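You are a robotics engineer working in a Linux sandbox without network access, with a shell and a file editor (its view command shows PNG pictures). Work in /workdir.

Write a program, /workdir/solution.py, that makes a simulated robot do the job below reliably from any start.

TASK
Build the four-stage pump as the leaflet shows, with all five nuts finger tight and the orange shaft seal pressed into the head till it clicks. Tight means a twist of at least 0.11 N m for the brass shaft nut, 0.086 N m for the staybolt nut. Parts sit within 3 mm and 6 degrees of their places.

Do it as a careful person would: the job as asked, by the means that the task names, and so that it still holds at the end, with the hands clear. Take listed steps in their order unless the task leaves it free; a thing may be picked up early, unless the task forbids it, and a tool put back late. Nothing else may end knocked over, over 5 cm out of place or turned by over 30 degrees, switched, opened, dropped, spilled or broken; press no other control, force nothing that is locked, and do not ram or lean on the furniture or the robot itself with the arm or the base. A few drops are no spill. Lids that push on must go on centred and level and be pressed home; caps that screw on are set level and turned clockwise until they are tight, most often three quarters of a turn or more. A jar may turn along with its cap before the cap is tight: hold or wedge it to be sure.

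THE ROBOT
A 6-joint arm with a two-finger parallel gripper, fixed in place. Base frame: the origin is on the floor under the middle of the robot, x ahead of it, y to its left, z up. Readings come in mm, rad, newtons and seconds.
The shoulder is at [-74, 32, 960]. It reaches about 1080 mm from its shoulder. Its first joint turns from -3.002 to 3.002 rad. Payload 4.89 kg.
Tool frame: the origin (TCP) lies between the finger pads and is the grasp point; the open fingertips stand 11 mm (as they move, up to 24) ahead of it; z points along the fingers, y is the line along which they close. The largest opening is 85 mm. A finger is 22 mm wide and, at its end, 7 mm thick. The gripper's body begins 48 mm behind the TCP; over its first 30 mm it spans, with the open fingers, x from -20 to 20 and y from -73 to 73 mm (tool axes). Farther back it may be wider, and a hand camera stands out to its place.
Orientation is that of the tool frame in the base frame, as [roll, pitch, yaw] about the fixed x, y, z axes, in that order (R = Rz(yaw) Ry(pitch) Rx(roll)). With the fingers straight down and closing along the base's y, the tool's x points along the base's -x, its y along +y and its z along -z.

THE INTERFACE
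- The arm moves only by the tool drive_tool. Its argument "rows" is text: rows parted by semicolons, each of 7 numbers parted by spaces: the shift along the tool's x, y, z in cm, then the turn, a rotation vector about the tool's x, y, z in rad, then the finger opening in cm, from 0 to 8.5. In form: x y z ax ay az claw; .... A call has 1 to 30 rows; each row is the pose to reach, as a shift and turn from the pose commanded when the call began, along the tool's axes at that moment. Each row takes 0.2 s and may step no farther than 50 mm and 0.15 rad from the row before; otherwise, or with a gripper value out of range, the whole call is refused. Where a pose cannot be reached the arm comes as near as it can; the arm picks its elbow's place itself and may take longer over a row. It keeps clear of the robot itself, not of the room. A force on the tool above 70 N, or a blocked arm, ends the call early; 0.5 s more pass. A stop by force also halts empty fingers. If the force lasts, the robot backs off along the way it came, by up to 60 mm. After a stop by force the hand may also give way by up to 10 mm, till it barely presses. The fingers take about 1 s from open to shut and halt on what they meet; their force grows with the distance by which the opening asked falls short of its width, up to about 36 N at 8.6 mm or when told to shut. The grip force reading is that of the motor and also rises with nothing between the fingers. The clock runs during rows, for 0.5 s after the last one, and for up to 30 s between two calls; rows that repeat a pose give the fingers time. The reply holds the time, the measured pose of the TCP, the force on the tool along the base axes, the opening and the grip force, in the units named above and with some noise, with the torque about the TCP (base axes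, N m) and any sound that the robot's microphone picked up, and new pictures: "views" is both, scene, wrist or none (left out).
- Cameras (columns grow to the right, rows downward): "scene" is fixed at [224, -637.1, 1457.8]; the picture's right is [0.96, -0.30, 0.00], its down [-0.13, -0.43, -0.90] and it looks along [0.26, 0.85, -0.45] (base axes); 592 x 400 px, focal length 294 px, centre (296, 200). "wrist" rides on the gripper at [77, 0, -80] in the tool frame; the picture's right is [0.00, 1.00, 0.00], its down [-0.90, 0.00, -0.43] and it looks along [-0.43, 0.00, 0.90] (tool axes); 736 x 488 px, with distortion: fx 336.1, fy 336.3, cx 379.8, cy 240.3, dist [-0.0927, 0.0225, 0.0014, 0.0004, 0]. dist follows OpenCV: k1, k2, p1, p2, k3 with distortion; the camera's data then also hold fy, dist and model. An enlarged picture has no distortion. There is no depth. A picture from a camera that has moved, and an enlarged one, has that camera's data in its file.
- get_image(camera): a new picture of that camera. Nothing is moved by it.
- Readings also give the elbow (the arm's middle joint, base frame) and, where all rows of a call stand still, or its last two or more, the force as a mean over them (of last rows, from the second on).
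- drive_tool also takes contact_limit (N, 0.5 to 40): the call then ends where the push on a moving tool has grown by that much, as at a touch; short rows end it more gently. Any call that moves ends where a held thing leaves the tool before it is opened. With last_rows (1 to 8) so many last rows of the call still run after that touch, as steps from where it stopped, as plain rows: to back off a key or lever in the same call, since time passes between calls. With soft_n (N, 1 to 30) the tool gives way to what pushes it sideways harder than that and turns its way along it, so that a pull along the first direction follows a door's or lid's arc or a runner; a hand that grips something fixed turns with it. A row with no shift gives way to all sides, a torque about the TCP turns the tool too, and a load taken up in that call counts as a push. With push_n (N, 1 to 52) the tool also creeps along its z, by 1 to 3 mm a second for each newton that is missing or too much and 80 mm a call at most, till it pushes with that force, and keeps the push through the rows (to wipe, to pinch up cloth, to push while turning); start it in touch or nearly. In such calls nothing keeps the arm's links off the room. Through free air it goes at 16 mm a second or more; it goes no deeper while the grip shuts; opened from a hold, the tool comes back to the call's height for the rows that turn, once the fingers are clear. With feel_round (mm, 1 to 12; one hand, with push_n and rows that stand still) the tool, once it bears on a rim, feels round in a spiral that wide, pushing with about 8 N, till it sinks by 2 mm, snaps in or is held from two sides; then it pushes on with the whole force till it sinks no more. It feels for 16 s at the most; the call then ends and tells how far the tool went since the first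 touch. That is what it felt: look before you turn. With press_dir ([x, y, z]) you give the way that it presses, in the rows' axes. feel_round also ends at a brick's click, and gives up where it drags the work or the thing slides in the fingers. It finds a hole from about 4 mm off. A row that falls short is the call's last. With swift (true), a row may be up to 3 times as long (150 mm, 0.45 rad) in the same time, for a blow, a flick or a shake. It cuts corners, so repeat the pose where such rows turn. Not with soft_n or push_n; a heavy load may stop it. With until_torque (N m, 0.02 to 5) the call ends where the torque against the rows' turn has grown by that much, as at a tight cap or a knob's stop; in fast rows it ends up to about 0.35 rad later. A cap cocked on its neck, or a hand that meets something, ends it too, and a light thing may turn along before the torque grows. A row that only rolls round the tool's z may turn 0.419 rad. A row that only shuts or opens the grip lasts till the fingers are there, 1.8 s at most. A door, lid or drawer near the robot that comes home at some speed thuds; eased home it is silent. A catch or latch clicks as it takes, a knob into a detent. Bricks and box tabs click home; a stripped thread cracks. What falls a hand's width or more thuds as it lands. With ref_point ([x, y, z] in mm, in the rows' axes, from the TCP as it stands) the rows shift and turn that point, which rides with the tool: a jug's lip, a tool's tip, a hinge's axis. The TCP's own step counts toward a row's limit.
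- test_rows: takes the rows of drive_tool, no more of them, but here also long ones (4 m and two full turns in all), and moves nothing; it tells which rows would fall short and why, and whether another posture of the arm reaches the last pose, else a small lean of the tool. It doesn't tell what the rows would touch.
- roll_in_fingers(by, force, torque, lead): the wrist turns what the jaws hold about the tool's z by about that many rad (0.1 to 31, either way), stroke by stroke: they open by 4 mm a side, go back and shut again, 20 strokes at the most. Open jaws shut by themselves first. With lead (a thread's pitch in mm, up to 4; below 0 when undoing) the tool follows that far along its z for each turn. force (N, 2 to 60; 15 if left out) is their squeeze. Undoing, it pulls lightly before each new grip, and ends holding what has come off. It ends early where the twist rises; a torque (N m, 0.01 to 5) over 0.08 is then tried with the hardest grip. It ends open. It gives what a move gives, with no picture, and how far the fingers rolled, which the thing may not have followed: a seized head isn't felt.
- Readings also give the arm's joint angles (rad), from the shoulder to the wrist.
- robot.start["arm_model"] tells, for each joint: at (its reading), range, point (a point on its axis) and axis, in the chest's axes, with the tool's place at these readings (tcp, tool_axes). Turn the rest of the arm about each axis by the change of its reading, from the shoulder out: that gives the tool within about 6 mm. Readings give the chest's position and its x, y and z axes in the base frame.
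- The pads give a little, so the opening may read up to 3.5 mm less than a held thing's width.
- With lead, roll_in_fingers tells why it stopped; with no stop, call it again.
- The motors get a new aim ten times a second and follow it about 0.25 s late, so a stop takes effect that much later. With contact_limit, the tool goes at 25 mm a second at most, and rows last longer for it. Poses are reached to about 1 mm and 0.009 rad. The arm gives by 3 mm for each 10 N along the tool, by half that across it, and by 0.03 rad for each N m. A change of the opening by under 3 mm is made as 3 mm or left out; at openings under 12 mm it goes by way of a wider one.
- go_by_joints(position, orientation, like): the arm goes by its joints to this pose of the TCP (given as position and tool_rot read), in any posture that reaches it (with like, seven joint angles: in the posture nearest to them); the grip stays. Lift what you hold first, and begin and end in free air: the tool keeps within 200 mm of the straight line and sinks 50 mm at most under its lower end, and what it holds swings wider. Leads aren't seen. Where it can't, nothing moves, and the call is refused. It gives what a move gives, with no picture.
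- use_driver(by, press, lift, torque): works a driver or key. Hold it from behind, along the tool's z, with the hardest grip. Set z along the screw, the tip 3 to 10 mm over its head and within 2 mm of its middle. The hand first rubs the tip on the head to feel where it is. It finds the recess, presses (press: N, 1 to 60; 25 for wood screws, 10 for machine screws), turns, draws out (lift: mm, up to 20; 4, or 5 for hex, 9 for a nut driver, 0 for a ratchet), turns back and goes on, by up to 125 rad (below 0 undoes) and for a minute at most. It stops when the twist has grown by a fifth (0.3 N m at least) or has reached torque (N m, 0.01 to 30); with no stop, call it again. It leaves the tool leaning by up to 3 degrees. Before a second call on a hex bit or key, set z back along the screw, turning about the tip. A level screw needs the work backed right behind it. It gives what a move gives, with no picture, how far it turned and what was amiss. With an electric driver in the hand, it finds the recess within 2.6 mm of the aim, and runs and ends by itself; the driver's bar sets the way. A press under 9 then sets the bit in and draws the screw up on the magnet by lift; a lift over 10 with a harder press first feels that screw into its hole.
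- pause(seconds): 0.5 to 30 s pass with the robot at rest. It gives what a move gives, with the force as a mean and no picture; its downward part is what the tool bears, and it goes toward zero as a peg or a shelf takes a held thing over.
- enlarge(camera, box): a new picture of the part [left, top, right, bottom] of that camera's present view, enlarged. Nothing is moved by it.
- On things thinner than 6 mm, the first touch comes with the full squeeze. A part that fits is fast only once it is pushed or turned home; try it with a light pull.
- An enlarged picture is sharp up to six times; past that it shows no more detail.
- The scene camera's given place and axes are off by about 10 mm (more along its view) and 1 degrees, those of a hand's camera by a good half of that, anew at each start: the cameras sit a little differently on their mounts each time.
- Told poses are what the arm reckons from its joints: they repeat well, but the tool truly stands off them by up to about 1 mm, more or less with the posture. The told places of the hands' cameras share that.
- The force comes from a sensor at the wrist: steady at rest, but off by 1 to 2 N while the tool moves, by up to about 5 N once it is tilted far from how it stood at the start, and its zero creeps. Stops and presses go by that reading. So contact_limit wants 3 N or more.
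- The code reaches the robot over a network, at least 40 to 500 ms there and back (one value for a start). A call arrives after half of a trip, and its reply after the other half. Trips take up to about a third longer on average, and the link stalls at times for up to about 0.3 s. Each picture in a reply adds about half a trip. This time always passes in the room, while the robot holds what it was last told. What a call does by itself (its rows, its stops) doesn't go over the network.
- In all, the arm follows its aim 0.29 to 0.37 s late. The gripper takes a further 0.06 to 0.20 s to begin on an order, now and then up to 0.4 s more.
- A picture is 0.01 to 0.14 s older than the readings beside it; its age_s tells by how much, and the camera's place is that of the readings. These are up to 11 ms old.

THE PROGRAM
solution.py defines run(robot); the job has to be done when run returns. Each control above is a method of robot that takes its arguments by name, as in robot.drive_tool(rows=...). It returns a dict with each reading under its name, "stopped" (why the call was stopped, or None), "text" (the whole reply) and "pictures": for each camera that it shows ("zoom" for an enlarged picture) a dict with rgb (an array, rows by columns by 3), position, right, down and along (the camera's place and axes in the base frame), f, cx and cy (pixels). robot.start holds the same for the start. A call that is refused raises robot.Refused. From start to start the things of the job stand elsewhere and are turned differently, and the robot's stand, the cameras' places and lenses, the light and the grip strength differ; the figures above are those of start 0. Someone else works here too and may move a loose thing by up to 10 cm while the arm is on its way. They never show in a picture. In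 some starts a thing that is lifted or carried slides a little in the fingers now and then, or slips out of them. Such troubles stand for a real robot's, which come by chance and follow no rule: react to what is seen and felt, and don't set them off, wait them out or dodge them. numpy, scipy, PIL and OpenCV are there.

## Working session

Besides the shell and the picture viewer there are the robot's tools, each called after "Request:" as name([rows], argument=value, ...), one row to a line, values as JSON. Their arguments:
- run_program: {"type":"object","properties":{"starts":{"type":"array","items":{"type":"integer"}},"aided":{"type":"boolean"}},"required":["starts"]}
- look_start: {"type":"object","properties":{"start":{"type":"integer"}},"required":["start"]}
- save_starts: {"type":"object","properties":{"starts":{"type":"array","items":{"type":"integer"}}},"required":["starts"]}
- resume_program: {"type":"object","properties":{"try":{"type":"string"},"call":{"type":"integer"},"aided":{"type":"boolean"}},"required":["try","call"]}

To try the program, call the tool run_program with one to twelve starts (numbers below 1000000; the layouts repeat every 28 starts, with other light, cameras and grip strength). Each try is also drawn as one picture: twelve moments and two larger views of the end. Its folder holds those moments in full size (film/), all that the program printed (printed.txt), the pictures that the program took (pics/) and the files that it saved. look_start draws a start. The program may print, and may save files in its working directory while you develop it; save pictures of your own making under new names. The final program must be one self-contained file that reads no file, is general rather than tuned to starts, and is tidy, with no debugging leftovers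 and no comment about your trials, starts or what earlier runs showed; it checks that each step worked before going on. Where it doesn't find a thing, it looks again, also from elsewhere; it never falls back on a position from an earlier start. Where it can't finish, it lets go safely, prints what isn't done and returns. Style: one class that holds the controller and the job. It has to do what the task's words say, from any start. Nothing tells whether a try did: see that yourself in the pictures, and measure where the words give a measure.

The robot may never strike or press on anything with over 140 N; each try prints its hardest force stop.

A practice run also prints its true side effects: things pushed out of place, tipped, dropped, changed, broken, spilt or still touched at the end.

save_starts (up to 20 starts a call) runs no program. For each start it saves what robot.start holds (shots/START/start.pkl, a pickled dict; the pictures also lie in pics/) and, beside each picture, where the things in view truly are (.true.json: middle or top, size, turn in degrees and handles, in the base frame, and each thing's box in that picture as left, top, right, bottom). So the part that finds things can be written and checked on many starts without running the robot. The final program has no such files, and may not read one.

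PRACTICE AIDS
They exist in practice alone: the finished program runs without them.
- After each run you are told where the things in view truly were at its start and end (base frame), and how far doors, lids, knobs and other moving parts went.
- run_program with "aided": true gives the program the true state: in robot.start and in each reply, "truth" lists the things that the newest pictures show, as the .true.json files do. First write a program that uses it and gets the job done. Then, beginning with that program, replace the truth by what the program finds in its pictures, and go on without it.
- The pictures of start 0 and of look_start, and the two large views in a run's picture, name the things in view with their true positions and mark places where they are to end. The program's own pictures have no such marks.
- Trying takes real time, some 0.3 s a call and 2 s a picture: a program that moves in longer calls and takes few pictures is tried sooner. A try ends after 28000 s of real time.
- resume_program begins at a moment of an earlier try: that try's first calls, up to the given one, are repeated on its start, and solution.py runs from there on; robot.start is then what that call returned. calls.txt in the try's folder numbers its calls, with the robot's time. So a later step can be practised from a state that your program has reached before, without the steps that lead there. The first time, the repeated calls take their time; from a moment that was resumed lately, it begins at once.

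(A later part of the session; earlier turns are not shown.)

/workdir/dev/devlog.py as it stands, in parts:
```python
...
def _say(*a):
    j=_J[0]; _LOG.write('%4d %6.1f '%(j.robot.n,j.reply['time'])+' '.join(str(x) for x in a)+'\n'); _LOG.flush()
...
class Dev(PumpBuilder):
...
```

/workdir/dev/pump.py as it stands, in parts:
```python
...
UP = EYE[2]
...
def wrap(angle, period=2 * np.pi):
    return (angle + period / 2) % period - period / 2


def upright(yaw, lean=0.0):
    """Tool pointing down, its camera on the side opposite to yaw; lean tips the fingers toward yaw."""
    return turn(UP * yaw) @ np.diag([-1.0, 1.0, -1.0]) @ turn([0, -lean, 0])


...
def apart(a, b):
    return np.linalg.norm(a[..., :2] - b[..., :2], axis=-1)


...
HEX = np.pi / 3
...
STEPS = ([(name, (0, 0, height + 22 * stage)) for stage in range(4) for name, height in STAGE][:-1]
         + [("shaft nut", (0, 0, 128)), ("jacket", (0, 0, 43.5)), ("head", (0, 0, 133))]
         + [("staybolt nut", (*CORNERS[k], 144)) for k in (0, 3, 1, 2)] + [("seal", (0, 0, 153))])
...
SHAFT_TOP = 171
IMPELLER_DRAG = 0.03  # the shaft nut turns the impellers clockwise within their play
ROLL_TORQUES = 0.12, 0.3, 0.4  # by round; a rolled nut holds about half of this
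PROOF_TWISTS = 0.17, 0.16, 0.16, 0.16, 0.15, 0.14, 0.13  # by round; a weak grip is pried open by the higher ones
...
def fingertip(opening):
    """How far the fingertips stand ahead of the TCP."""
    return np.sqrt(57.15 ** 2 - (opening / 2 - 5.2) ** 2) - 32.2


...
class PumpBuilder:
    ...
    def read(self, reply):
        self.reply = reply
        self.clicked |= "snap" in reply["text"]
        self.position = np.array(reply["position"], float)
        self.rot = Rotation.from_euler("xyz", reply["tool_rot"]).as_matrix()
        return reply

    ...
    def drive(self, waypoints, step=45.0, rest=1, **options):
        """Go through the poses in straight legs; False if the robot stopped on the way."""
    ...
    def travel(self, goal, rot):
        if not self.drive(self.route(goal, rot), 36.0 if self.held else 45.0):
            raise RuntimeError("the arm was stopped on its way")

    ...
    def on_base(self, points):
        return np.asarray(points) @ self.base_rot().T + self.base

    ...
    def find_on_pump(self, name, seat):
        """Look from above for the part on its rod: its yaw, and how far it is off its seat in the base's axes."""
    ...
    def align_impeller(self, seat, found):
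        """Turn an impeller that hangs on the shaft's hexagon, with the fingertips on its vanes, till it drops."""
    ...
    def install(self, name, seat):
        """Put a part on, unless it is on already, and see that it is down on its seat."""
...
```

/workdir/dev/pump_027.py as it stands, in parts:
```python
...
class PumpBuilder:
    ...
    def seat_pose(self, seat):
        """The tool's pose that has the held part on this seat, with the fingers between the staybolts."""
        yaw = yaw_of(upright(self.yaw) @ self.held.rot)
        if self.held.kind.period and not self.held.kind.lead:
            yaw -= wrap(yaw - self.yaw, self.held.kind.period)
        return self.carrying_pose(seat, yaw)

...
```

```bash
cd /workdir; sed -n 330,700p dev/pump.py
```

```text
def distance_from(cells):
    return cv2.distanceTransform((~cells).astype(np.uint8), cv2.DIST_L2, 5) * MAP_CELL


class PumpBuilder:
    """The controller and the job. A RuntimeError is a setback that is tried again; a LookupError ends the job."""

    def __init__(self, robot):
        self.robot = robot
        self.steps, self.on_pump, self.capped, self.clicked = list(STEPS), False, False, False
        start = robot.start
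        self.read(start)
        self.aim = self.position, self.rot
        self.opening = min(start["gripper_width"], 85.0)
        self.shoulder = np.array(start["chest position"]) + start["arm_model"]["point"][0]
        lens = start["pictures"]["wrist"]
        self.lens = Record(f=lens["f"], centre=np.array([lens["cx"], lens["cy"]]), size=lens["rgb"].shape[1::-1],
                           axes=self.rot.T @ np.array([lens["right"], lens["down"], lens["along"]]).T)
        self.mount_error = np.zeros(6)
        self.base, self.yaw = None, 0.0
        self.bare = np.zeros(square(MAP_HALF, MAP_CELL).shape[:2], bool)
        self.bench_cells, self.scenery = np.zeros((0, 3)), []
        self.parts, self.held, self.last_seen = [], None, None

    # Moving

    def read(self, reply):
        self.reply = reply
        self.clicked |= "snap" in reply["text"]
        self.position = np.array(reply["position"], float)
        self.rot = Rotation.from_euler("xyz", reply["tool_rot"]).as_matrix()
        return reply

    def polar(self, point):
        x, y = point[:2] - self.shoulder[:2]
        return np.hypot(x, y), np.arctan2(y, x)

    def at_polar(self, radius, azimuth, height):
        return np.array([*self.shoulder[:2] + radius * np.array([np.cos(azimuth), np.sin(azimuth)]), height])

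    def heading(self, point):
        """The direction of the arm's plane with the wrist over this point."""
        radius, azimuth = self.polar(point)
        return azimuth - np.arcsin(min(WRIST_ASIDE / radius, 1))

    def overreach(self, place, rot):
        return np.linalg.norm(place - WRIST_BACK * rot[:, 2] - self.shoulder) - ARM_REACH

    def rows(self, poses):
        (place, rot), swing, rows = self.aim, np.zeros(3), []
        for p, r in poses:
            short = turn_of(rot.T @ r)
            long = short * (1 - 2 * np.pi / max(np.linalg.norm(short), 1e-6))
            swing = short if np.linalg.norm(short - swing) <= np.linalg.norm(long - swing) else long
            rows.append(" ".join(f"{v:.5f}" for v in [*(p - place) @ rot / 10, *swing, self.opening / 10]))
        return ";".join(rows)

    def drive(self, waypoints, step=45.0, rest=1, **options):
        """Go through the poses in straight legs; False if the robot stopped on the way."""
        poses, (place, rot) = [], self.aim
        for p, r in waypoints:
            swing = turn_of(rot.T @ r)
            count = int(max(np.linalg.norm(p - place) / step, np.linalg.norm(swing) / 0.135)) + 1
            poses += [(place + (p - place) * k / count, rot @ turn(swing * k / count)) for k in range(1, count + 1)]
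            place, rot = p, r
        for first in range(0, len(poses), 24):
            batch = poses[first:first + 24]
            place, rot = batch[-1]
            reply = self.read(self.robot.drive_tool(rows=self.rows(batch + batch[-1:] * rest), **options))
            arrived = not reply["stopped"] and np.linalg.norm(place - self.position) < 8
            if arrived:
                self.aim = (place + self.position) / 2, turn(0.3 * turn_of(self.rot @ rot.T)) @ rot
            else:
                self.aim = self.position, self.rot
            self.check_hold()
            if not arrived:
                return False
        return True

    def settle(self, place, rot):
        """Close in on a pose nearby."""
        for _ in range(3):
            self.drive([(place, rot)])
            if apart(place, self.position) < 0.4:
                break

    def grip(self, opening):
        self.opening = opening
        self.read(self.robot.drive_tool(rows=self.rows([self.aim] * 3)))

    def rise(self, height, step=45.0):
        if height > self.position[2]:
            self.drive([(np.r_[self.aim[0][:2], height], self.aim[1])], step)

    def arc(self, goal, rot):
        """Poses from here to the goal, swung round the robot's column with the wrist kept unwound."""
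        (radius, azimuth), (new_radius, new_azimuth) = self.polar(self.position), self.polar(goal)
        joints, heading = self.reply["joint angles"], self.heading(goal)
        wound = joints[0] - joints[-1]
        yaw, new_yaw = wound + wrap(yaw_of(self.rot) - wound), heading + wrap(yaw_of(rot) - heading)
        tilt, new_tilt = turn_of(upright(yaw).T @ self.rot), turn_of(upright(new_yaw).T @ rot)
        count = int(max(apart(goal, self.position) / 36, abs(new_yaw - yaw) / 0.12)) + 1
        mixed = np.linspace([radius, azimuth, self.position[2], yaw, *tilt],
                            [new_radius, new_azimuth, goal[2], new_yaw, *new_tilt], count + 1)
        return [(self.at_polar(*m[:3]), upright(m[3]) @ turn(m[4:])) for m in mixed]

    def blocks(self, without=None):
        """All that stands on the bench, as blocks for gaps()."""
        (x, y, bench), yaw = self.base, self.yaw
        tower = (52, 52, 0, bench + 156) if self.capped else (0, 0, 44, bench + 135)
        blocks = [(x, y, yaw, 75, 80, 0, bench + 9), (x, y, yaw, 52, 52, 0, bench + 47), (x, y, yaw, 16, 77, 0, bench + 45),
                  (x, y, yaw, *tower), (x, y, 0, 0, 0, 7, bench + SHAFT_TOP)]
        blocks += [(*self.on_base((*at, 0))[:2], 0, 0, 0, 5, bench + 154) for at in CORNERS]
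        blocks += [(*self.on_base((*np.sign(at) * [68, 63], 0))[:2], 0, 0, 0, 8, bench + 16) for at in CORNERS]
        for part in self.others(without):
            if part.name == "head":
                blocks += [(*part.place[:2], part.yaw, 44, 44, 8, bench + 11), (*part.place[:2], 0, 0, 0, 20, bench + 25)]
            else:
                blocks.append((*part.place[:2], 0, 0, 0, part.kind.radius, bench + part.kind.height))
        return np.array(blocks + [block for block in self.scenery
                                  if not without or apart(np.array(block), without.place) > without.kind.radius + 12])

    def body(self, place, rot, outline):
        """The tool's outline at this pose, with the undersides of the wrist's housings and of the forearm."""
        wrist = place - WRIST_BACK * rot[:, 2]
        right = turn(UP * self.heading(wrist)) @ [0, -1, 0]
        inward = np.cross(rot[:, 2], right) / np.linalg.norm(np.cross(rot[:, 2], right))
        corner = wrist + 100 * inward
        forearm = corner + 127 * right
        bend = np.sqrt(max(ARM_LINK ** 2 - np.linalg.norm(forearm - self.shoulder) ** 2 / 4, 0))
        elbow = (forearm + self.shoulder) / 2 + 0.8 * bend * UP
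        legs = [(wrist, corner + 30 * inward), (corner, forearm + 30 * right), (forearm, (forearm + 2 * elbow) / 3)]
        spine = np.vstack([np.linspace(a, b, 9) for a, b in legs])
        underside = np.vstack([ring(70 * np.sin(a), -70 * np.cos(a), count) for a, count in ((0.2, 4), (0.6, 10), (1.05, 14))])
        return np.vstack([outline @ rot.T + place, *(spine[:, None] + underside)])

    def clearance(self, place, rot, opening, blocks):
        points = self.body(place, rot, hand_outline(opening))
        near = np.maximum(*gaps(points[::17], blocks)).min(0) < 90
        return np.maximum(*gaps(points, blocks[near])).min(initial=90)

    def route(self, goal, rot):
        """The arc to the goal, raised over whatever hand or load would come near, and leaning where the arm is short."""
        outline, floor, blocks = hand_outline(self.opening), 110, self.blocks()
        if self.held:
            radius, floor = self.held.kind.radius, 35
            load = np.vstack([ring(radius, 0, 16), ring(radius / 2, 0, 8)]) @ self.held.rot.T + self.held.place
            outline = np.vstack([hand_outline(self.held.kind.width), load])
        poses, heights = self.arc(goal, rot), []
        for place, r in poses:
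            points = self.body(place, r, outline)
            beside, above = gaps(points, blocks)
            lift = np.max(14 - above[beside < 20], initial=self.base[2] + floor - points[:, 2].min())
            heights.append(max(place[2] + lift, min(goal[2], self.position[2])))
        poses = [(np.r_[p[:2], z], r) for (p, r), z in zip(poses, maximum_filter1d(heights, 3))] + [(goal, rot)]
        return [(p, turn(turn(UP * self.polar(p)[1]) @ [0, -max(self.overreach(p, r), 0) / 225, 0]) @ r) for p, r in poses]

    def travel(self, goal, rot):
        if not self.drive(self.route(goal, rot), 36.0 if self.held else 45.0):
            raise RuntimeError("the arm was stopped on its way")

    # Seeing

    def camera(self, at, axes):
        return at + axes @ self.mount_error[:3], axes @ turn(self.mount_error[3:])

    def look(self, points=None):
        """A picture of the hand camera, enlarged to hold these points."""
        size = np.array(self.lens.size)
        low, high = np.zeros(2), size
        if points is not None:
            at, axes = self.camera(self.position + self.rot @ CAMERA_AT, self.rot @ self.lens.axes)
            pixels = project(Record(at=at, axes=axes, f=self.lens.f, centre=self.lens.centre), points)
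            extent = size * np.clip((np.ptp(pixels, axis=0) / size).max(), 1 / 6, 1)
            low = np.clip((pixels.min(0) + pixels.max(0) - extent) / 2, 0, size - extent)
            high = low + extent
        picture = self.robot.enlarge(camera="wrist", box=[int(v) for v in (*low, *high)])["pictures"]["zoom"]
        told = np.array(picture["position"], float), np.array([picture[k] for k in ("right", "down", "along")]).T
        at, axes = self.camera(*told)
        return Record(rgb=picture["rgb"].astype(np.float32), told=told, at=at, axes=axes, f=picture["f"],
                      centre=np.array([picture["cx"], picture["cy"]]))

    def look_at_part(self, kind, place, margin=12, above=0):
        return self.look(np.vstack([ring(kind.radius + margin, z) for z in (max(kind.height - 25, 0), kind.height + above)]) + place)

    def look_at_base(self, place, margin):
        return self.look(np.vstack([ring(85 + margin, 8), ring(62 + margin, 153)]) + place)

    def base_rot(self):
        """The base's axes: x along its ports, y away from the robot."""
        return turn(UP * (self.yaw - np.pi / 2))

    def on_base(self, points):
        return np.asarray(points) @ self.base_rot().T + self.base

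    def find_base(self):
        radius, azimuth = self.polar(self.position)
        for swing in (0, 0.6, -0.6, 1.2, -1.2):
            self.drive(self.arc(self.at_polar(radius, azimuth + swing, USUAL_BENCH + 400), upright(azimuth + swing)))
            view = self.look()
            score, place = max((spot_base(view, USUAL_BENCH + rise) for rise in (-40, -20, 0, 20, 40)), key=lambda s: s[0])
            if score > 0.12 and self.measure_base(place) and self.calibrate():
                return
        raise LookupError("the pump base was not found")

    def measure_base(self, place):
        azimuth = self.polar(place)[1]
        self.drive(self.arc(place + 330 * UP, upright(azimuth)))
        view = self.look_at_base(place, 45)
        _, _, place = best_match(view, SPIGOT, [(EYE, place + rise * UP) for rise in range(-48, 49, 8)], 60, 1.2)
        sight = place + 46 * UP - view.at
        starts = [(EYE, place + sight / sight[2] * rise) for rise in (-8, -4, 0, 4, 8)]
        _, rot, place = best_match(view, BASE, starts, 3, 1.2, np.arange(0, np.pi / 2, 0.03))
        score, rot, self.base = max((refine(view, BASE, rot @ turn(UP * quarter), place, [5, 5, 5, .01, .01, .05], (3, 1.5, 0.8))
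                                     for quarter in (0, np.pi / 2)), key=lambda fit: fit[0])
        self.yaw = azimuth + wrap(yaw_of(rot) + np.pi / 2 - azimuth, np.pi)
        return score > 0.5

    def calibrate(self):
        """Fit the camera's true place on the hand and the base's pose to pictures from several sides."""
        azimuth, views = self.polar(self.base)[1], []

        def errors(x):
            self.mount_error, self.base, self.yaw = x[:6], x[6:9], x[9]
            misses = [softened(misfit(*self.camera(*told), BASE, self.base_rot(), self.base, rays), 0.3 * weights, 0.5)
                      for told, rays, weights in views]
            return np.concatenate([*misses, x[:3] / 5, x[3:6] / 0.01])

        for swing, lean in [(1.0, 0), (2.0, 0), (1.2, 0.3), (0, -0.45), (-1.2, 0.3), (-2.2, 0), (-1.1, 0), (0, 0)]:
            rot = upright(azimuth + swing, lean)
            self.drive(self.arc(self.base + 150 * UP - 95 * rot[:, 2], rot), rest=2)
            view = self.look_at_base(self.base, 10)
            _, rot, place = best_match(view, BASE, [(self.base_rot(), self.base + rise * UP) for rise in (-3, 0, 3)], 16, 1.0)
            score, rot, place = refine(view, BASE, rot, place, [3, 3, 3, .01, .01, .01], (3, 1.5, 0.8))
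            if score > 0.4:
                views.append((view.told, *trace(view, BASE, rot, place, 0.8)))
                errors(least_squares(errors, np.r_[self.mount_error, self.base, self.yaw], x_scale="jac").x)
        return len(views) >= 5

    def missing(self):
        return [name for name in KINDS if sum(part.name == name for part in self.parts) < sum(step[0] == name for step in self.steps)]

    def survey(self, swing=0.0):
        """Search the bench until all the parts that are still needed are known, first where one was last seen."""
        stations = list(self.on_base([(*station, 0) for station in STATIONS]))
        if self.last_seen is not None:
            stations.insert(0, np.r_[self.last_seen[:2], self.base[2]])
            self.last_seen = None
        for station in stations:
            names = self.missing()
            if not names:
                return
            azimuth = self.polar(station)[1] + swing
            radius, bearing = self.polar(station + 90 * upright(azimuth)[:, 0])
            self.opening = 85.0
            self.travel(self.at_polar(np.clip(radius, 380, 780), bearing, self.base[2] + 360), upright(azimuth))
            self.map_bench(station)
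            leads = []
            for corner in ring(152, 0, 4):
                view = self.look((ring(190, 0, 4) + corner) @ turn(UP * azimuth).T + station)
                leads += [lead for name in names for lead in spot_parts(view, name, self.base[2])]
            tried = []
            for _, name, place in sorted(leads, key=lambda lead: (-max(KINDS[lead[1]].radius, 12), -lead[0])):
                taken = any(apart(part.place, place) < max(part.kind.radius, 15) for part in self.parts
                            if part.kind.radius + 3 > KINDS[name].radius)
                on_pump = (abs((place - self.base) @ self.base_rot())[:2] < [80, 75]).all()
                if not taken and not on_pump and not any(other == name and apart(at, place) < 5 for other, at in tried):
                    tried.append((name, place))
                    self.identify(name, place)

    def identify(self, name, place):
        """Take a close picture of a lead and list the part that it shows, if any."""
        radius = KINDS[name].radius
        view = self.look_at_part(KINDS[name], place)
        fits = [(*fit_part(view, kind, [(EYE, place)], 4, kind.yaws, [1, 1, 1, 0, 0, .05]), other) for other, kind in KINDS.items()
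                if abs(kind.radius - radius) < 3 and tint_suits(view, kind, place)]
        score, rot, place, name = max(fits, key=lambda fit: fit[0], default=(0, None, None, None))
        if score > (0.42 if name == "sleeve" else 0.5):
            self.parts = [part for part in self.parts if apart(part.place, place) > radius]
            self.parts.append(Record(name=name, kind=KINDS[name], place=np.r_[place[:2], self.base[2]], yaw=yaw_of(rot), foiled=[]))

    def map_bench(self, station):
        """Extend the map of the bench top; a wide patch behind the pump that isn't bare is the leaflet, leaning back."""
        cells = square(MAP_HALF, MAP_CELL)
        places = self.on_base(cells)
        self.bare |= bare_patch(self.look(), places, apart(places, station) < 160)
        covered = ~self.bare & (distance_from(distance_from(self.bare) > 100) < 140)
        self.bench_cells = places[::5, ::5][distance_from(covered)[::5, ::5] > 90]
        behind = np.cumsum(covered & (cells[..., 1] > 130), 0) * MAP_CELL
        tops = np.dstack([places[..., :2], self.base[2] + 5 + 2.5 * behind])[::8, ::8]
        standing = (covered & (behind > 0) & (behind < 110))[::8, ::8]
        self.scenery = [(x, y, self.yaw, 8, 8, 0, top) for x, y, top in tops[standing]]

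    def sight(self, part):
        """Measure a listed part anew from where the hand is."""
        view = self.look_at_part(part.kind, part.place)
        score, rot, place = fit_part(view, part.kind, [(turn(UP * part.yaw), part.place)], 5, part.kind.yaws, [1, 1, .1, 0, 0, .05])
        if score < 0.38:
            self.parts, self.last_seen = self.others(part), part.place
            raise RuntimeError(f"the {part.name} isn't where it was")
        part.place = np.r_[place[:2], self.base[2]]
        part.yaw += wrap(yaw_of(rot) - part.yaw, part.kind.period or 2 * np.pi)

    def others(self, part):
        return [other for other in self.parts if other is not part]

    # Picking up and setting down

    def grasp_pose(self, part, grasp):
        kind, yaw, lean = part.kind, part.yaw + grasp.swing, grasp.lean
        tips = [grasp.ahead, kind.offset, kind.depth * np.cos(lean) + 11 * abs(np.sin(lean))]
        rot = upright(yaw, lean)
        return part.place + turn(UP * yaw) @ tips - rot[:, 2] * fingertip(kind.width), rot

    def hover_pose(self, part, grasp):
        place, rot = self.grasp_pose(part, grasp)
        return place + (112 - part.kind.depth) * UP, rot

    def choose_grasp(self, part):
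        """The best way to take a part; it is direct if the part can go on the pump without a second grip."""
        kind, options = part.kind, []
        for k, lean, ahead in product(range(36), np.arange(-4, 5) * 0.15, range(-6, 7, 3)):
            aligned = kind.period != HEX or k % 6 == 0
            grasp = Record(part=part, swing=k * np.pi / 18, lean=lean, ahead=ahead, direct=aligned and lean == ahead == 0)
            place, rot = self.grasp_pose(part, grasp)
            wound = abs(wrap(yaw_of(rot) - self.heading(place)))
            foiled = sum(0.1 / (0.1 + np.linalg.norm(turn_of(rot.T @ tried))) for tried in part.foiled)
            grasp.cost = (40 * (not grasp.direct) + 10 * (not aligned) + 40 * abs(lean) + 3 * wound + 60 * foiled
                          + 2 * abs(ahead - np.clip(20 * lean, -6, 6)))
            covered = kind.height - kind.depth - (11 - ahead * np.sign(lean)) * np.tan(abs(lean))
            if wound < 2.9 and covered > 3 and self.overreach(place, rot) < 0:
                options.append(grasp)
        blocks, best = self.blocks(without=part), Record(part=part, cost=np.inf)
        for grasp in sorted(options, key=lambda option: option.cost):
            if grasp.cost >= best.cost:
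                break
            place, rot = self.grasp_pose(part, grasp)
            penalties = {}
            for slack, penalty in ((7, 0), (3.5, 5)):
                opening = min(kind.width + 2 * slack + 2, 85)
                clear = self.clearance(place, rot, opening, blocks)
                penalties[opening] = penalty + 6 * max(6 - clear, 0) + 100 * (clear < 2.5) + 100 * (clear < 0)
            grasp.opening = min(penalties, key=penalties.get)
            grasp.cost += penalties[grasp.opening]
            if grasp.cost < best.cost and self.reachable(self.route(*self.hover_pose(part, grasp)) + [(place, rot)]):
                best = grasp
        return best

    def reachable(self, poses):
        poses = poses[::-len(poses) // 28][::-1]
        return "fall short" not in self.robot.test_rows(rows=self.rows(poses))["text"]

    def pick(self, grasp):
        """Look at the part from above and again from between the fingers, then grip and lift it."""
        part, kind = grasp.part, grasp.part.kind
        if grasp.cost == np.inf:
            raise LookupError(f"the {part.name} is out of reach")
        self.opening = grasp.opening
        self.travel(*self.hover_pose(part, grasp))
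        self.sight(part)
        place, rot = self.grasp_pose(part, grasp)
        part.foiled.append(rot)
        if not self.drive([(place + 60 * UP * (kind.height < 50) + 25 * UP, rot), (place, rot)], contact_limit=6):
            if self.position[2] > place[2] + 2:
                raise RuntimeError(f"the fingers were stopped above the {part.name}")
        if apart(place, self.position) > 1:
            self.drive([(place, rot)])
        self.grip(0)
        self.parts, width = self.others(part), self.reply["gripper_width"]
        if not max(kind.width - 6, 2) < width < kind.width + 4:
            self.grip(grasp.opening)
```

```bash
cd /workdir; sed -n 700,1100p dev/pump.py
```

```text
            self.grip(grasp.opening)
            self.last_seen = part.place
            raise RuntimeError(f"the grip missed the {part.name}")
        place = (part.place - self.position) @ self.rot
        self.held = Record(name=part.name, kind=kind, width=width, tries=3 * grasp.direct,
                           rot=self.rot.T @ turn(UP * part.yaw), place=np.array([place[0], -kind.offset, place[2]]))
        self.rise(self.position[2] + 20, step=10)

    def check_hold(self):
        held = self.held
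        if held and ("left the tool" in self.reply["text"] or self.reply["gripper_width"] < max(held.width - 4, 1.5)):
            self.held, self.last_seen = None, self.position + self.rot @ held.place
            self.on_pump = held.name == self.steps[0][0] and apart(self.last_seen, self.on_base(self.steps[0][1])) < 60
            raise RuntimeError(f"the {held.name} slipped out of the fingers")

    def let_go(self):
        width, self.held = self.held.width, None
        self.grip(min(width + 9, 85))

    def carrying_pose(self, place, yaw):
        """The tool's pose that has the held part upright at this place, turned to this yaw."""
        rot = turn(UP * yaw) @ self.held.rot.T
        return place - rot @ self.held.place, rot

    def set_down(self):
        """Put the held part on the nearest roomy spot within easy reach."""
        held, spots, blocks = self.held, self.bench_cells, self.blocks()
        beside = gaps(spots, blocks)[0].min(1) - held.kind.radius
        radii = apart(spots, self.shoulder)
        cost = (apart(spots, self.position) + 12 * np.maximum(55 - beside, 0) + 12 * np.maximum(abs(radii - 620) - 220, 0)
                + 6 * np.maximum(190 - apart(spots, self.base), 0))
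        for spot in spots[cost.argsort()[:1500:3]]:
            yaw = yaw_of(self.rot @ held.rot) + self.polar(spot)[1] - yaw_of(self.rot)
            place, rot = self.carrying_pose(spot, yaw)
            if self.clearance(place, rot, held.width + 9, blocks) > 14 and self.reachable(self.route(place, rot)):
                break
        else:
            raise LookupError(f"there is no room for the {held.name}")
        self.travel(place + 35 * UP, rot)
        self.drive([(place - 3 * UP, rot)], contact_limit=5)
        if self.position[2] > place[2] + 22:
            self.bench_cells = spots[apart(spots, spot) > 50]
            raise RuntimeError(f"something is in the way of the {held.name}")
        self.let_go()
        self.parts.append(Record(name=held.name, kind=held.kind, place=spot, yaw=yaw, foiled=[]))
        self.rise(place[2] + 112 - held.kind.depth)

    def fetch(self, name):
        """Hold a part of this kind with an upright grip, after moving it to a handier spot if need be."""
        for _ in range(4):
            if self.held and self.held.name == name and self.held.tries:
                return
            if self.held:
                self.set_down()
            if self.last_seen is not None:
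                self.survey()
            for swing in (0, 1.3, -1.3):
                if not any(part.name == name for part in self.parts):
                    self.survey(swing)
            if name == "head":
                self.clear_round_pump()
            grasps = []
            for part in sorted(self.parts, key=lambda part: abs(apart(part.place, self.shoulder) - 600)):
                if part.name == name and not any(grasp.cost < 12 for grasp in grasps):
                    grasps.append(self.choose_grasp(part))
            if not grasps:
                raise LookupError(f"no {name} was found")
            self.pick(min(grasps, key=lambda option: option.cost))
        raise RuntimeError(f"the {name} can't be taken upright")

    def clear_round_pump(self):
        """Move the small parts that the head would make hard to get at."""
        for part in [part for part in self.parts if part.name != "head" and apart(part.place, self.base) < 170]:
            self.capped = True
            awkward = self.choose_grasp(part).cost > 25
            self.capped = False
            if awkward:
                self.pick(self.choose_grasp(part))
                self.set_down()

    # Assembling

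    def seat_pose(self, seat):
        """The tool's pose that has the held part on this seat, with the fingers between the staybolts."""
        yaw = yaw_of(upright(self.yaw) @ self.held.rot)
        if self.held.kind.period and not self.held.kind.lead:
            yaw -= wrap(yaw - self.yaw - IMPELLER_DRAG * (self.held.name == "impeller"), self.held.kind.period)
        return self.carrying_pose(seat, yaw)

    def inspect_load(self):
        """Measure how the part sits in the fingers."""
        held, kind = self.held, self.held.kind
        rot, place = self.rot @ held.rot, self.position + self.rot @ held.place
        view = self.look_at_part(kind, place - 4 * UP, above=6)
        starts = [(rot, place + self.rot[:, 2] * slide) for slide in np.arange(-2, 9, 1.0)]
        play, sway = (3, .03) if kind.offset else (0.8, .01)
        score, rot, place = fit_part(view, kind, starts, play, (0,), [.3, .3, 2, sway, .03, .03], self.rot)
        if score < 0.22:
            held.tries = 0
            raise RuntimeError(f"the {held.name} sits badly in the fingers")
        held.rot, held.place = self.rot.T @ rot, (place - self.position) @ self.rot

    def deliver(self, seat):
        """Thread the held part on as far as the fingers can take it."""
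        kind = self.held.kind
        above = np.r_[seat[:2], self.base[2] + SHAFT_TOP + 15]
        self.travel(*self.seat_pose(above))
        self.held.tries -= 1
        self.inspect_load()
        self.settle(*self.seat_pose(above - 11 * UP))
        place, rot = self.seat_pose(seat + kind.early * UP)
        palm_stop = self.base[2] + SHAFT_TOP - 46
        place[2] = max(place[2], palm_stop)
        free = place[2] == palm_stop or kind.early > 15
        self.drive([(place - (0 if free else 3) * UP, rot)], contact_limit=6 if kind.lead else 12)
        if self.position[2] > place[2] + 3:
            raise RuntimeError(f"the {self.held.name} caught on its way down")
        if free and apart(place, self.position) > 0.4:
            self.settle(place, rot)

    def roll(self, kind, by, torque=ROLL_TORQUES[1]):
        """Turn the nut between the fingers by so much, or till it resists."""
        for _ in range(5):
            reply = self.read(self.robot.roll_in_fingers(by=min(by, 31), lead=kind.lead, torque=torque))
            self.aim, self.opening = (self.position, self.rot), reply["gripper_width"]
            by -= reply["fingers rolled"]
            if reply["stopped"] or by < 0.6:
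                break

    def start_nut(self, kind, seat):
        """Start the held nut, centre the hand on the thread and run the nut down till it almost bears."""
        self.held = None
        self.roll(kind, 3)
        self.settle(np.r_[seat[:2], self.position[2]], upright(yaw_of(self.rot)))
        self.roll(kind, kind.early / kind.lead * 2 * np.pi - 3)

    def reach_nut(self, kind, seat, found):
        """Bring the open fingers beside the flats of a nut that is on its thread."""
        rot = upright(self.yaw + wrap(found.yaw - self.yaw, HEX))
        place = seat + (found.offset[2] + kind.depth + 1 + fingertip(kind.width)) * UP
        self.opening = kind.width + 12
        self.travel(place + 25 * UP, rot)
        self.settle(place + 12 * UP, rot)
        if not self.drive([(place, rot)], contact_limit=5) and self.position[2] > place[2] + 3:
            raise RuntimeError("the fingers were stopped above the nut")

    def twist_at_rest(self):
        return np.mean([self.read(self.robot.pause(seconds=0.5))["torque"][2] for _ in range(3)])

    def prove_nut(self, kind, twist):
        """Whether the nut between the fingers holds this twist with hardly a turn; if not, it is tightened further."""
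        zero = self.twist_at_rest()
        self.grip(0)
        for count in range(12):
            firm = count < 3
            self.drive([(self.aim[0], turn(-0.03 * UP) @ self.aim[1])])
            if self.twist_at_rest() - zero > (twist if firm else FULL_TWIST):
                break
        self.grip(kind.width + 12)
        return firm

    def tighten(self, name):
        """Tighten the nuts of this kind crosswise and by degrees; one eases the others, so go round till none gives."""
        kind, seats = KINDS[name], [self.on_base(seat) for other, seat in STEPS if other == name]
        for torque, seat in product(ROLL_TORQUES, seats):
            self.reach_nut(kind, seat, self.find_on_pump(name, seat))
            self.roll(kind, 15, torque)
        for twist in PROOF_TWISTS:
            firm = True
            for seat in reversed(seats):
                self.reach_nut(kind, seat, self.find_on_pump(name, seat))
                firm &= self.prove_nut(kind, twist)
            if firm:
                return
        raise RuntimeError(f"a {name} isn't tight yet")

    def press_seal(self, seat):
        """Press the seal in till it clicks, with a fingertip on either side of the shaft."""
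        self.opening = 12.6
        top = seat + (KINDS["seal"].height + fingertip(self.opening)) * UP
        self.travel(top + 25 * UP, upright(self.yaw))
        self.settle(top + 14 * UP, upright(self.yaw))
        self.drive([(top, upright(self.yaw))], contact_limit=5)
        for force in (25, 38):
            self.read(self.robot.drive_tool(rows=self.rows([self.aim] * 10), push_n=force))
            self.aim = self.position, self.rot
            if self.clicked:
                return
        raise RuntimeError("the seal didn't click")

    def find_on_pump(self, name, seat):
        """Look from above for the part on its rod: its yaw, and how far it is off its seat in the base's axes."""
        kind = KINDS[name]
        self.rise(self.base[2] + SHAFT_TOP + 40)
        self.opening = max(self.opening, 50.0)
        for swing in (0, 1.5, -1.5):
            rot = upright(self.yaw + swing)
            self.travel(np.r_[seat[:2], self.base[2] + SHAFT_TOP + 45] + 25 * rot[:, 0], rot)
            view = self.look_at_part(kind, seat, margin=8, above=15)
            starts = [(turn(UP * self.yaw), seat + rise * UP) for rise in np.arange(-3, 18, 0.75 if kind.lead else 1.5)]
            play = 6 if name == "chamber" else 0.7
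            yaws = kind.yaws if kind.period == HEX else (0,)
            score, rot, place = fit_part(view, kind, starts, play, yaws, [play / 2, play / 2, 3, .03, .03, .05])
            if score > 0.42:
                return Record(offset=(place - seat) @ self.base_rot(), yaw=yaw_of(rot))
        if self.on_pump:
            self.on_pump, self.last_seen = False, seat
        raise RuntimeError(f"the {name} isn't on the pump")

    def nudge(self, kind, seat, offset):
        """Push a chamber that rests off centre toward the shaft, from between the staybolts, till it drops in."""
        for axis in np.argsort(abs(offset[:2])):
            if abs(offset[axis]) < 0.7:
                continue
            outward = self.base_rot()[:, axis] * np.sign(offset[axis])
            yaw = np.arctan2(-outward[1], -outward[0])
            rot = min((upright(yaw, 0.33), upright(yaw + np.pi, -0.33)), key=lambda r: abs(wrap(yaw_of(r) - self.heading(seat))))
            corner = rot @ [11 * np.sign(-outward @ rot[:, 0]), 0, fingertip(4)]
            home = seat + 18 * UP + (kind.radius - 0.3) * outward - corner
            self.opening = 4.0
            self.travel(home + 14 * outward + 60 * UP, rot)
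            self.drive([(home + 10 * outward, rot)], contact_limit=5)
            self.drive([(home, rot)], step=1.5, contact_limit=6)
            self.drive([(home + 14 * outward, rot), (home + 14 * outward + 60 * UP, rot)])

    def align_impeller(self, seat, found):
        """Turn an impeller that hangs on the shaft's hexagon, with the fingertips on its vanes, till it drops."""
        error = wrap(found.yaw - self.yaw, HEX)
        self.opening = 30.0
        vanes = seat + (found.offset[2] + 9 + fingertip(self.opening)) * UP
        self.travel(np.r_[seat[:2], self.base[2] + SHAFT_TOP + 45], upright(self.yaw + error))
        self.drive([(vanes + 12 * UP, upright(self.yaw + error))], contact_limit=5)
        self.drive([(vanes - 4 * UP, upright(self.yaw + error))], step=1.5, contact_limit=3)
        pressed = self.aim[0] - 1.5 * UP
        self.drive([(pressed, upright(self.yaw + angle)) for angle in np.linspace(error, -0.15 * np.sign(error), 12)])

    def install(self, name, seat):
        """Put a part on, unless it is on already, and see that it is down on its seat."""
        kind = KINDS[name]
        if not self.on_pump:
            self.fetch(name)
            self.clicked = False
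            self.deliver(seat)
            self.on_pump = True
            if kind.lead:
                self.start_nut(kind, seat)
            else:
                self.let_go()
        found = self.find_on_pump(name, seat)
        self.last_seen = None
        if name == "seal":
            self.press_seal(seat)
            found = self.find_on_pump(name, seat)
        for _ in range(4):
            if found.offset[2] < (4.2 if kind.lead else 3.2):
                return
            if kind.lead:
                self.reach_nut(kind, seat, found)
                self.roll(kind, (found.offset[2] - 1.5) / kind.lead * 2 * np.pi)
            elif name == "chamber":
                self.nudge(kind, seat, found.offset)
            elif name == "impeller":
                self.align_impeller(seat, found)
            found = self.find_on_pump(name, seat)
        raise RuntimeError(f"the {name} isn't down on its seat")

    def persist(self, action, *arguments):
        """Carry out a step, beginning it anew after each setback."""
        for _ in range(10):
            try:
                return action(*arguments)
            except (RuntimeError, self.robot.Refused) as setback:
                self.note(setback)
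                self.withdraw()
        raise LookupError("the same step went wrong again and again")

    def note(self, setback):
        print(f"Trying again: {setback}")

    def withdraw(self):
        """Lift the hand straight out of whatever it is in."""
        try:
            near_pump = apart(self.position, self.base) < 70
            self.rise(self.base[2] + (SHAFT_TOP + 45 if near_pump else 135))
        except RuntimeError:
            self.withdraw()

    def give_up(self, trouble):
        """Put down whatever is held, get clear and tell what is left to do."""
        try:
            if self.held:
                self.persist(lambda: self.held and self.set_down())
            if self.base is not None:
                self.withdraw()
        except (LookupError, self.robot.Refused) as further:
            print(f"The hand could not get clear: {further}.")
        print(f"Stopped: {trouble}. Not done: {', '.join(name for name, _ in self.steps)}.")

    def build(self):
        try:
            self.find_base()
            self.persist(self.survey)
            while self.steps:
                name, seat = self.steps[0]
                self.persist(self.install, name, self.on_base(seat))
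                self.on_pump, self.capped = False, self.capped or name == "head"
                if KINDS[name].lead and self.steps[1][0] != name:
                    self.persist(self.tighten, name)
                self.steps.pop(0)
            self.rise(self.base[2] + 300)
            print("The pump is built.")
        except (LookupError, self.robot.Refused) as trouble:
            self.give_up(trouble)


def run(robot):
    PumpBuilder(robot).build()
```

```bash
cd /workdir; cat dev/mk.sh; cat dev/devlog.py; cat dev/chk4.py; cat dev/lay.py; ls runs | tail -30
```

```text
#!/bin/sh
# usage: mk.sh [STOP] [RESUME]
cd /workdir; { cat dev/pump.py; echo "STOP=${1:-99}; RESUME='${2:-}'"; cat dev/devlog.py; } > solution.py; python3 -m py_compile solution.py


import os as _os, pickle as _pk, time as _time, traceback as _tb, sys as _sys
_LOG=open('log.txt','w'); _FITS=[]; PRE=(); _J=[None]; _ODD=set(); _TW=[]
np.set_printoptions(precision=2,suppress=True,linewidth=220)
def _say(*a):
    j=_J[0]; _LOG.write('%4d %6.1f '%(j.robot.n,j.reply['time'])+' '.join(str(x) for x in a)+'\n'); _LOG.flush()
class _Rob:
    def __init__(s,r): s.r=r; s.n=0; s.start=r.start; s.Refused=r.Refused; s.z=0; s.truth=None
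    def __getattr__(s,name):
        f=getattr(s.r,name)
        def g(**k):
            try: d=f(**k)
            except s.Refused as e: _say('REFUSED',name,e); raise
            s.n+=1
            if name=='enlarge': s.z+=1
            if d.get('truth'): s.truth=d['truth']
            if name in('drive_tool','roll_in_fingers'):
                ex=[l for l in d['text'].split('\n') if not l.startswith(('time','position','tool_rot','wrist_force','torque','gripper_','joint','elbow','chest','mean force'))]
                _say('   ',name[:5],{a:b for a,b in k.items() if a!='rows'} or '',np.array(d['position']),'F',d['wrist_force'],'w',d['gripper_width'],' | '.join(ex)[:170])
            if 'leant' in d['text']: _J[0].setbacks.append('LEANT@%d'%s.n)
            if name=='test_rows' and 'short' in d['text']: _say('    test',d['text'][:150].replace('\n',' '))
            return d
        return g
_fit0=fit_part
def fit_part(view,kind,starts,half,yaws,leeway,axes=EYE):
    r=_fit0(view,kind,starts,half,yaws,leeway,axes); who=_sys._getframe(1).f_code.co_name; j=_J[0]
    name=[n for n,k in KINDS.items() if k is kind][0]
    _FITS.append(dict(who=who,name=name,z=view.z,view={k:v for k,v in vars(view).items() if k!='rgb'},starts=starts,half=half,yaws=yaws,leeway=leeway,axes=axes,res=r,tool=(j.position,j.rot),n=j.robot.n,base=(j.base,j.yaw)))
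    ref=starts[0][1] if len(starts)==1 else starts[2][1]
    _say('fit',who,name,'%.2f'%r[0],r[2],'d',(r[2]-ref)@axes,'turn',np.degrees(turn_of(r[1]@starts[0][0].T)@axes))
    return r
class Dev(PumpBuilder):
    def look(s,points=None):
        v=super().look(points); v.z=s.robot.z; return v
    def note(s,e): _say('SETBACK',e); s.setbacks.append('%d:%s'%(len(STEPS)-len(s.steps),e))
    def install(s,name,seat):
        k=len(STEPS)-len(s.steps); _say('STEP',k,name)
        if not _os.path.exists('state%02d.pkl'%k): _pk.dump({a:b for a,b in vars(s).items() if a not in('robot','reply','bare','find_base')}|{'bare':np.packbits(s.bare)},open('state%02d.pkl'%k,'wb')); _pk.dump(_FITS,open('fits.pkl','wb'))
        if k>=STOP: raise LookupError('dev stop')
        if PRE and k in PRE and k not in _ODD:
            _ODD.add(k); s.pre(name,seat)
        super().install(name,seat)
    def pick(s,g):
        _say('PICK',g.part.name,g.part.place,'r %.0f'%s.polar(g.part.place)[0],{k:round(float(v),2) for k,v in vars(g).items() if k!='part'}); super().pick(g)
    def find_on_pump(s,name,seat):
        r=super().find_on_pump(name,seat); T=s.robot.truth or []; T=T.get('things',[]) if isinstance(T,dict) else T
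        _say('ONPUMP',r.offset,'yaw %.1f'%np.degrees(wrap(r.yaw,HEX)),[(t['name'].split()[-1],(np.array(t['centre'])-s.base).round().tolist(),t['tilt']) for t in T if apart(np.array(t['centre']),seat)<25 and t['centre'][2]>seat[2]-3 and name in t['name']]); return r
    def pre(s,name,seat):
        kind=KINDS[name]; rot=upright(s.yaw); s.opening=max(s.opening,50.); s.travel(np.r_[seat[:2],s.base[2]+SHAFT_TOP+45]+25*rot[:,0],rot)
        view=s.look_at_part(kind,seat,margin=8,above=15)
        starts=[(turn(UP*s.yaw),seat+rise*UP) for rise in np.arange(-3,18,0.75 if kind.lead else 1.5)]; play=6 if name=='chamber' else 0.7
        fit_part(view,kind,starts,play,kind.yaws if kind.period==HEX else (0,),[play/2,play/2,3,.03,.03,.05])
    def tighten(s,name): _say('TIGHTEN'); super().tighten(name)
    def identify(s,name,place):
        n=len(s.parts); super().identify(name,place)
        T=s.robot.truth or []; T=T.get('things',[]) if isinstance(T,dict) else T
        for t in T:
            if t.get('tilt',0)>8 and 'leaflet' not in t['name'] and str(t) not in _ODD: _ODD.add(str(t)); _say('TILTED',t['name'],(np.array(t['centre'])-s.base)@s.base_rot(),t['tilt'])
    def twist_at_rest(s):
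        t=super().twist_at_rest(); _TW.append(t); return t
    def prove_nut(s,kind,twist):
        _TW.clear(); r=super().prove_nut(kind,twist); t=np.array(_TW[1:])-_TW[0]; _say('PROVE',twist,r,t); s.proofs.append('%d:%d'%(len(t),100*max(t))); return r
    def align_impeller(s,*a): _say('ALIGN'); s.setbacks.append('%d:align'%(len(STEPS)-len(s.steps))); super().align_impeller(*a)
    def nudge(s,*a): _say('NUDGE'); s.setbacks.append('%d:nudge'%(len(STEPS)-len(s.steps))); super().nudge(*a)
    def let_go(s):
        _say('LETGO',s.held.name,(s.position+s.rot@s.held.place-s.base)@s.base_rot(),'held',s.held.place); super().let_go()
    def set_down(s): _say('SET DOWN'); super().set_down()
    def survey(s,swing=0.0):
        _say('SURVEY',s.missing(),swing); super().survey(swing); _say('SURVEYED missing',s.missing(),len(s.parts),'base',s.base,s.yaw)
def run(robot):
    if RESUME and 'wrist' not in robot.start.get('pictures',{}):
        r=robot.get_image(camera='wrist'); robot.start={**robot.start,**r,'arm_model':{'point':[[60,0,0]]}}
    j=Dev(_Rob(robot)); _J[0]=j; j.setbacks=[]; j.proofs=[]
    if RESUME:
        st=_pk.load(open(RESUME,'rb')); st['bare']=np.unpackbits(st['bare'])[:j.bare.size].reshape(j.bare.shape).astype(bool)
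        for p in st['parts']: p.kind=KINDS[p.name]
        [st.pop(k) for k in ('position','rot','aim')]; st['opening']=j.opening; vars(j).update(st); j.find_base=lambda:None; j.setbacks=[]
    try: j.build()
    finally: _pk.dump(_FITS,open('fits.pkl','wb')); print(j.setbacks,' '.join(j.proofs))

def _yaws(s):
    r=s.robot.get_image(camera='wrist'); T=r['truth']; T=T.get('things',[]) if isinstance(T,dict) else T
    T=sorted((t for t in T if apart(np.array(t['centre']),s.base)<8 and ('nut' in t['name'] or 'imp' in t['name'])),key=lambda t:t['centre'][2])
    return ' '.join('%+d'%round(float(np.degrees(wrap(np.radians(t['yaw'])-s.yaw-HEX/2,HEX)))) if 'imp' in t['name'] else 'nut %d'%t['yaw'] for t in T)
def at_nut(s):
    seat=s.on_base((0,0,128)); s.reach_nut(KINDS['shaft nut'],seat,s.find_on_pump('shaft nut',seat))
def rolled(s,torque):
    at_nut(s); s.roll(KINDS['shaft nut'],15,torque); print('roll',torque,'%.2f'%s.reply['fingers rolled'],str(s.reply['stopped'])[:60],'|',_yaws(s))
def steps(s,seq,stop=9):
    at_nut(s); zero=s.twist_at_rest(); s.grip(0); out=['%d'%round(100*(s.twist_at_rest()-zero))]
    for a in seq:
        s.drive([(s.aim[0],turn(-a*UP)@s.aim[1])]); t=s.twist_at_rest()-zero; out.append('%d'%round(100*t))
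        if t>stop: break
    w=s.reply['gripper_width']; s.grip(KINDS['shaft nut'].width+12); print('steps',seq[0],' '.join(out),'w',w,'|',_yaws(s))
def _install(s,name,seat):
    if name!='shaft nut': raise LookupError('checked')
Dev.install=_install

def _things(s):
    T=s.robot.truth or []; return T.get('things',[]) if isinstance(T,dict) else T
def lay(s,name):
    part=min((p for p in s.parts if p.name==name),key=lambda p:abs(apart(p.place,s.shoulder)-700)-0.5*min(apart(p.place,s.base),200))
    kind=part.kind; best=None
    for k in range(0,36,6 if kind.period else 1):
        g=Record(part=part,swing=k*np.pi/18,lean=0.6,ahead=6,direct=False,opening=kind.width+12,cost=0); place,rot=s.grasp_pose(part,g)
        g.cost=abs(wrap(yaw_of(rot)-s.heading(place)))+50*(s.clearance(place,rot,g.opening,s.blocks(part))<5)
        if best is None or g.cost<best.cost: best=g
    if best.cost>50: return
    s.pick(best); h=s.held; centre=h.place+h.rot@(kind.height/2*UP)
    h.rot=upright(0,0.6-np.pi/2).T; h.place=centre-h.rot@(kind.width/2*UP)
    s.set_down(); return s.parts[-1]
044_start88
044_start89
044_start90
044_start91
044_start92
044_start93
044_start94
044_start95
045_start71
045_start75
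045_start77
045_start84
045_start89
045_start91
046_start84
047_start21
047_start22
047_start6
047_start63
047_start67
047_start71
047_start75
047_start77
047_start89
047_start91
048_start21
048_start6
048_start63
048_start75
048_start89
```

```bash
cd /workdir; cat dev/ed.py; python3 - <<'E'
import sys; sys.path.insert(0,'dev')
s=open('dev/pump.py').read()
a=s.index('    def align_impeller(self'); b=s.index('    def install(self')
new='''    def turn_impeller(self, seat, found, goal):
        """Turn an impeller to this angle from the shaft's hexagon, with the fingertips on its vanes."""
        angle = wrap(found.yaw - self.yaw, HEX)
        self.opening = 30.0
        vanes = seat + (found.offset[2] + 9 + fingertip(self.opening)) * UP
        self.travel(np.r_[seat[:2], self.base[2] + SHAFT_TOP + 45], upright(self.yaw + angle))
        self.drive([(vanes + 12 * UP, upright(self.yaw + angle))], contact_limit=5)
        self.drive([(vanes - 4 * UP, upright(self.yaw + angle))], step=1.5, contact_limit=3)
        pressed = self.aim[0] - 1.5 * UP
        self.drive([(pressed, upright(self.yaw + between)) for between in np.linspace(angle, goal, 12)])

'''
s=s[:a]+new+s[b:]
s=s.replace("                self.align_impeller(seat, found)\n","                self.turn_impeller(seat, found, -0.15 * np.sign(wrap(found.yaw - self.yaw, HEX)))\n")
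s=s.replace("""            yaw -= wrap(yaw - self.yaw - IMPELLER_DRAG * (self.held.name == "impeller"), self.held.kind.period)""","""            yaw -= wrap(yaw - self.yaw, self.held.kind.period)""")
s=s.replace("IMPELLER_DRAG = 0.03  # the shaft nut turns the impellers clockwise within their play\n","NUT_DRAG = 0.07  # the shaft nut turns the impeller under it clockwise by about this much, within its play\n")
open('dev/pump.py','w').write(s)
d=open('dev/devlog.py').read()
d=d.replace("def align_impeller(s,*a): _say('ALIGN'); s.setbacks.append('%d:align'%(len(STEPS)-len(s.steps))); super().align_impeller(*a)","def turn_impeller(s,*a): _say('ALIGN',a[2]); s.setbacks.append('%d:align'%(len(STEPS)-len(s.steps))); super().turn_impeller(*a)")
open('dev/devlog.py','w').write(d)
E
cat > dev/exp.py <<'E'

def _yaws(s):
    r=s.robot.get_image(camera='wrist'); T=r['truth']; T=T.get('things',[]) if isinstance(T,dict) else T
    T=sorted((t for t in T if apart(np.array(t['centre']),s.base)<8 and ('nut' in t['name'] or 'imp' in t['name'])),key=lambda t:t['centre'][2])
    return ' '.join('%+d'%round(float(np.degrees(wrap(np.radians(t['yaw'])-s.yaw-HEX/2,HEX)))) if 'imp' in t['name'] else 'nut %d'%t['yaw'] for t in T)
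_inst=Dev.install; _tight=Dev.tighten
def _install(s,name,seat):
    if name!='shaft nut': raise LookupError('checked')
    seat2=s.on_base(STEPS[10][1])
    for goal in (0.07,-0.07,0.0,0.15,0.0,0.07):
        f=s.find_on_pump('impeller',seat2); print('before %.1f'%np.degrees(wrap(f.yaw-s.yaw,HEX)),f.offset,_yaws(s))
        s.turn_impeller(seat2,f,goal); print('goal',goal,'F',s.reply['wrist_force'],_yaws(s))
    f=s.find_on_pump('impeller',seat2); print('before %.1f'%np.degrees(wrap(f.yaw-s.yaw,HEX)),f.offset,_yaws(s))
    _inst(s,name,seat); print('nut on',_yaws(s))
def _tighten(s,name):
    _tight(s,name); print('tight',_yaws(s))
Dev.install=_install; Dev.tighten=_tighten
E
sh dev/mk.sh 99 /workdir/runs/045_start84/state11.pkl; cat dev/exp.py >> solution.py; python3 -m py_compile solution.py; grep -n "STEP 11\|STEP 10" runs/045_start84/log.txt; for r in 6 63 67 21 22 71 75 77 91; do echo $r; grep -h "IMPELLERS" runs/047_start$r/printed.txt; grep -h PROVE runs/047_start$r/log.txt | head -2; done
```

```text
import re
class Ed:
    def __init__(s,p='/workdir/dev/pump.py'): s.p=p; s.t=open(p).read()
    def rep(s,a,b):
        assert s.t.count(a)==1,(s.t.count(a),a); s.t=s.t.replace(a,b)
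    def fn(s,name,new):
        m=re.search(r'^( *)def %s\('%name,s.t,re.M); assert m,name; ind=len(m.group(1))
        rest=s.t[m.end():]; e=re.search(r'\n\n+(?= {0,%d}\S)'%ind,rest); end=m.end()+(e.start() if e else len(rest))
        s.t=s.t[:m.start()]+new.strip('\n')+s.t[end:] if new.strip() else s.t[:m.start()]+s.t[end:].lstrip('\n')
    def save(s): open(s.p,'w').write(s.t)
239: 227  403.2 STEP 10 impeller
270: 254  451.9 STEP 11 shaft nut
6
IMPELLERS -1 +0 +0 +0 nut -173 -> -2 -3 -4 -6 nut 106
 342  883.1 PROVE 0.17 False [0.12 0.14 0.15 0.17 0.19 0.24]
 357  906.5 PROVE 0.16 True [0.2]
63
IMPELLERS +0 +0 -1 -1 nut -38 -> +0 -2 -4 -5 nut -98
 362  813.2 PROVE 0.17 True [0.21]
 640 2028.1 PROVE 0.17 False [0.11 0.13 0.15 0.14 0.14 0.14 0.16 0.17 0.15 0.16 0.15 0.13]
67
IMPELLERS +0 +0 -1 -1 nut 128 -> +0 -1 -3 -5 nut 68
 301  775.6 PROVE 0.17 True [0.11 0.13 0.2 ]
 542 2132.7 PROVE 0.17 True [0.18]
21
IMPELLERS +0 +0 +0 +0 nut -37 -> +0 -1 -2 -2 nut -97
 346  813.1 PROVE 0.17 True [0.1  0.15 0.22]
 560 2043.1 PROVE 0.17 True [0.17 0.24]
22
IMPELLERS +0 -1 -1 -1 nut -175 -> +0 -2 -2 -3 nut 129
 351  825.6 PROVE 0.17 True [0.14 0.18]
 599 2038.9 PROVE 0.17 True [0.01 0.1  0.2 ]
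71
IMPELLERS +0 +0 +0 +0 nut 127 -> -1 -1 -2 -2 nut 65
 335  840.2 PROVE 0.17 True [0.15 0.22]
 584 1991.5 PROVE 0.17 True [0.16 0.2 ]
75
IMPELLERS -2 +0 +0 -1 nut -84 -> -2 -1 -2 -3 nut -145
 323  750.7 PROVE 0.17 True [0.21]
 551 1778.8 PROVE 0.17 True [0.22]
77
IMPELLERS +0 -1 +0 -1 nut -38 -> +0 -2 -2 -3 nut -102
 317  763.2 PROVE 0.17 True [0.17 0.24]
 536 1803.1 PROVE 0.17 True [0.14 0.22]
91
IMPELLERS +0 +1 +0 +0 nut -38 -> +0 +0 -2 -3 nut -100
 352  760.0 PROVE 0.17 True [0.21]
 582 1801.8 PROVE 0.17 True [0.19]
```

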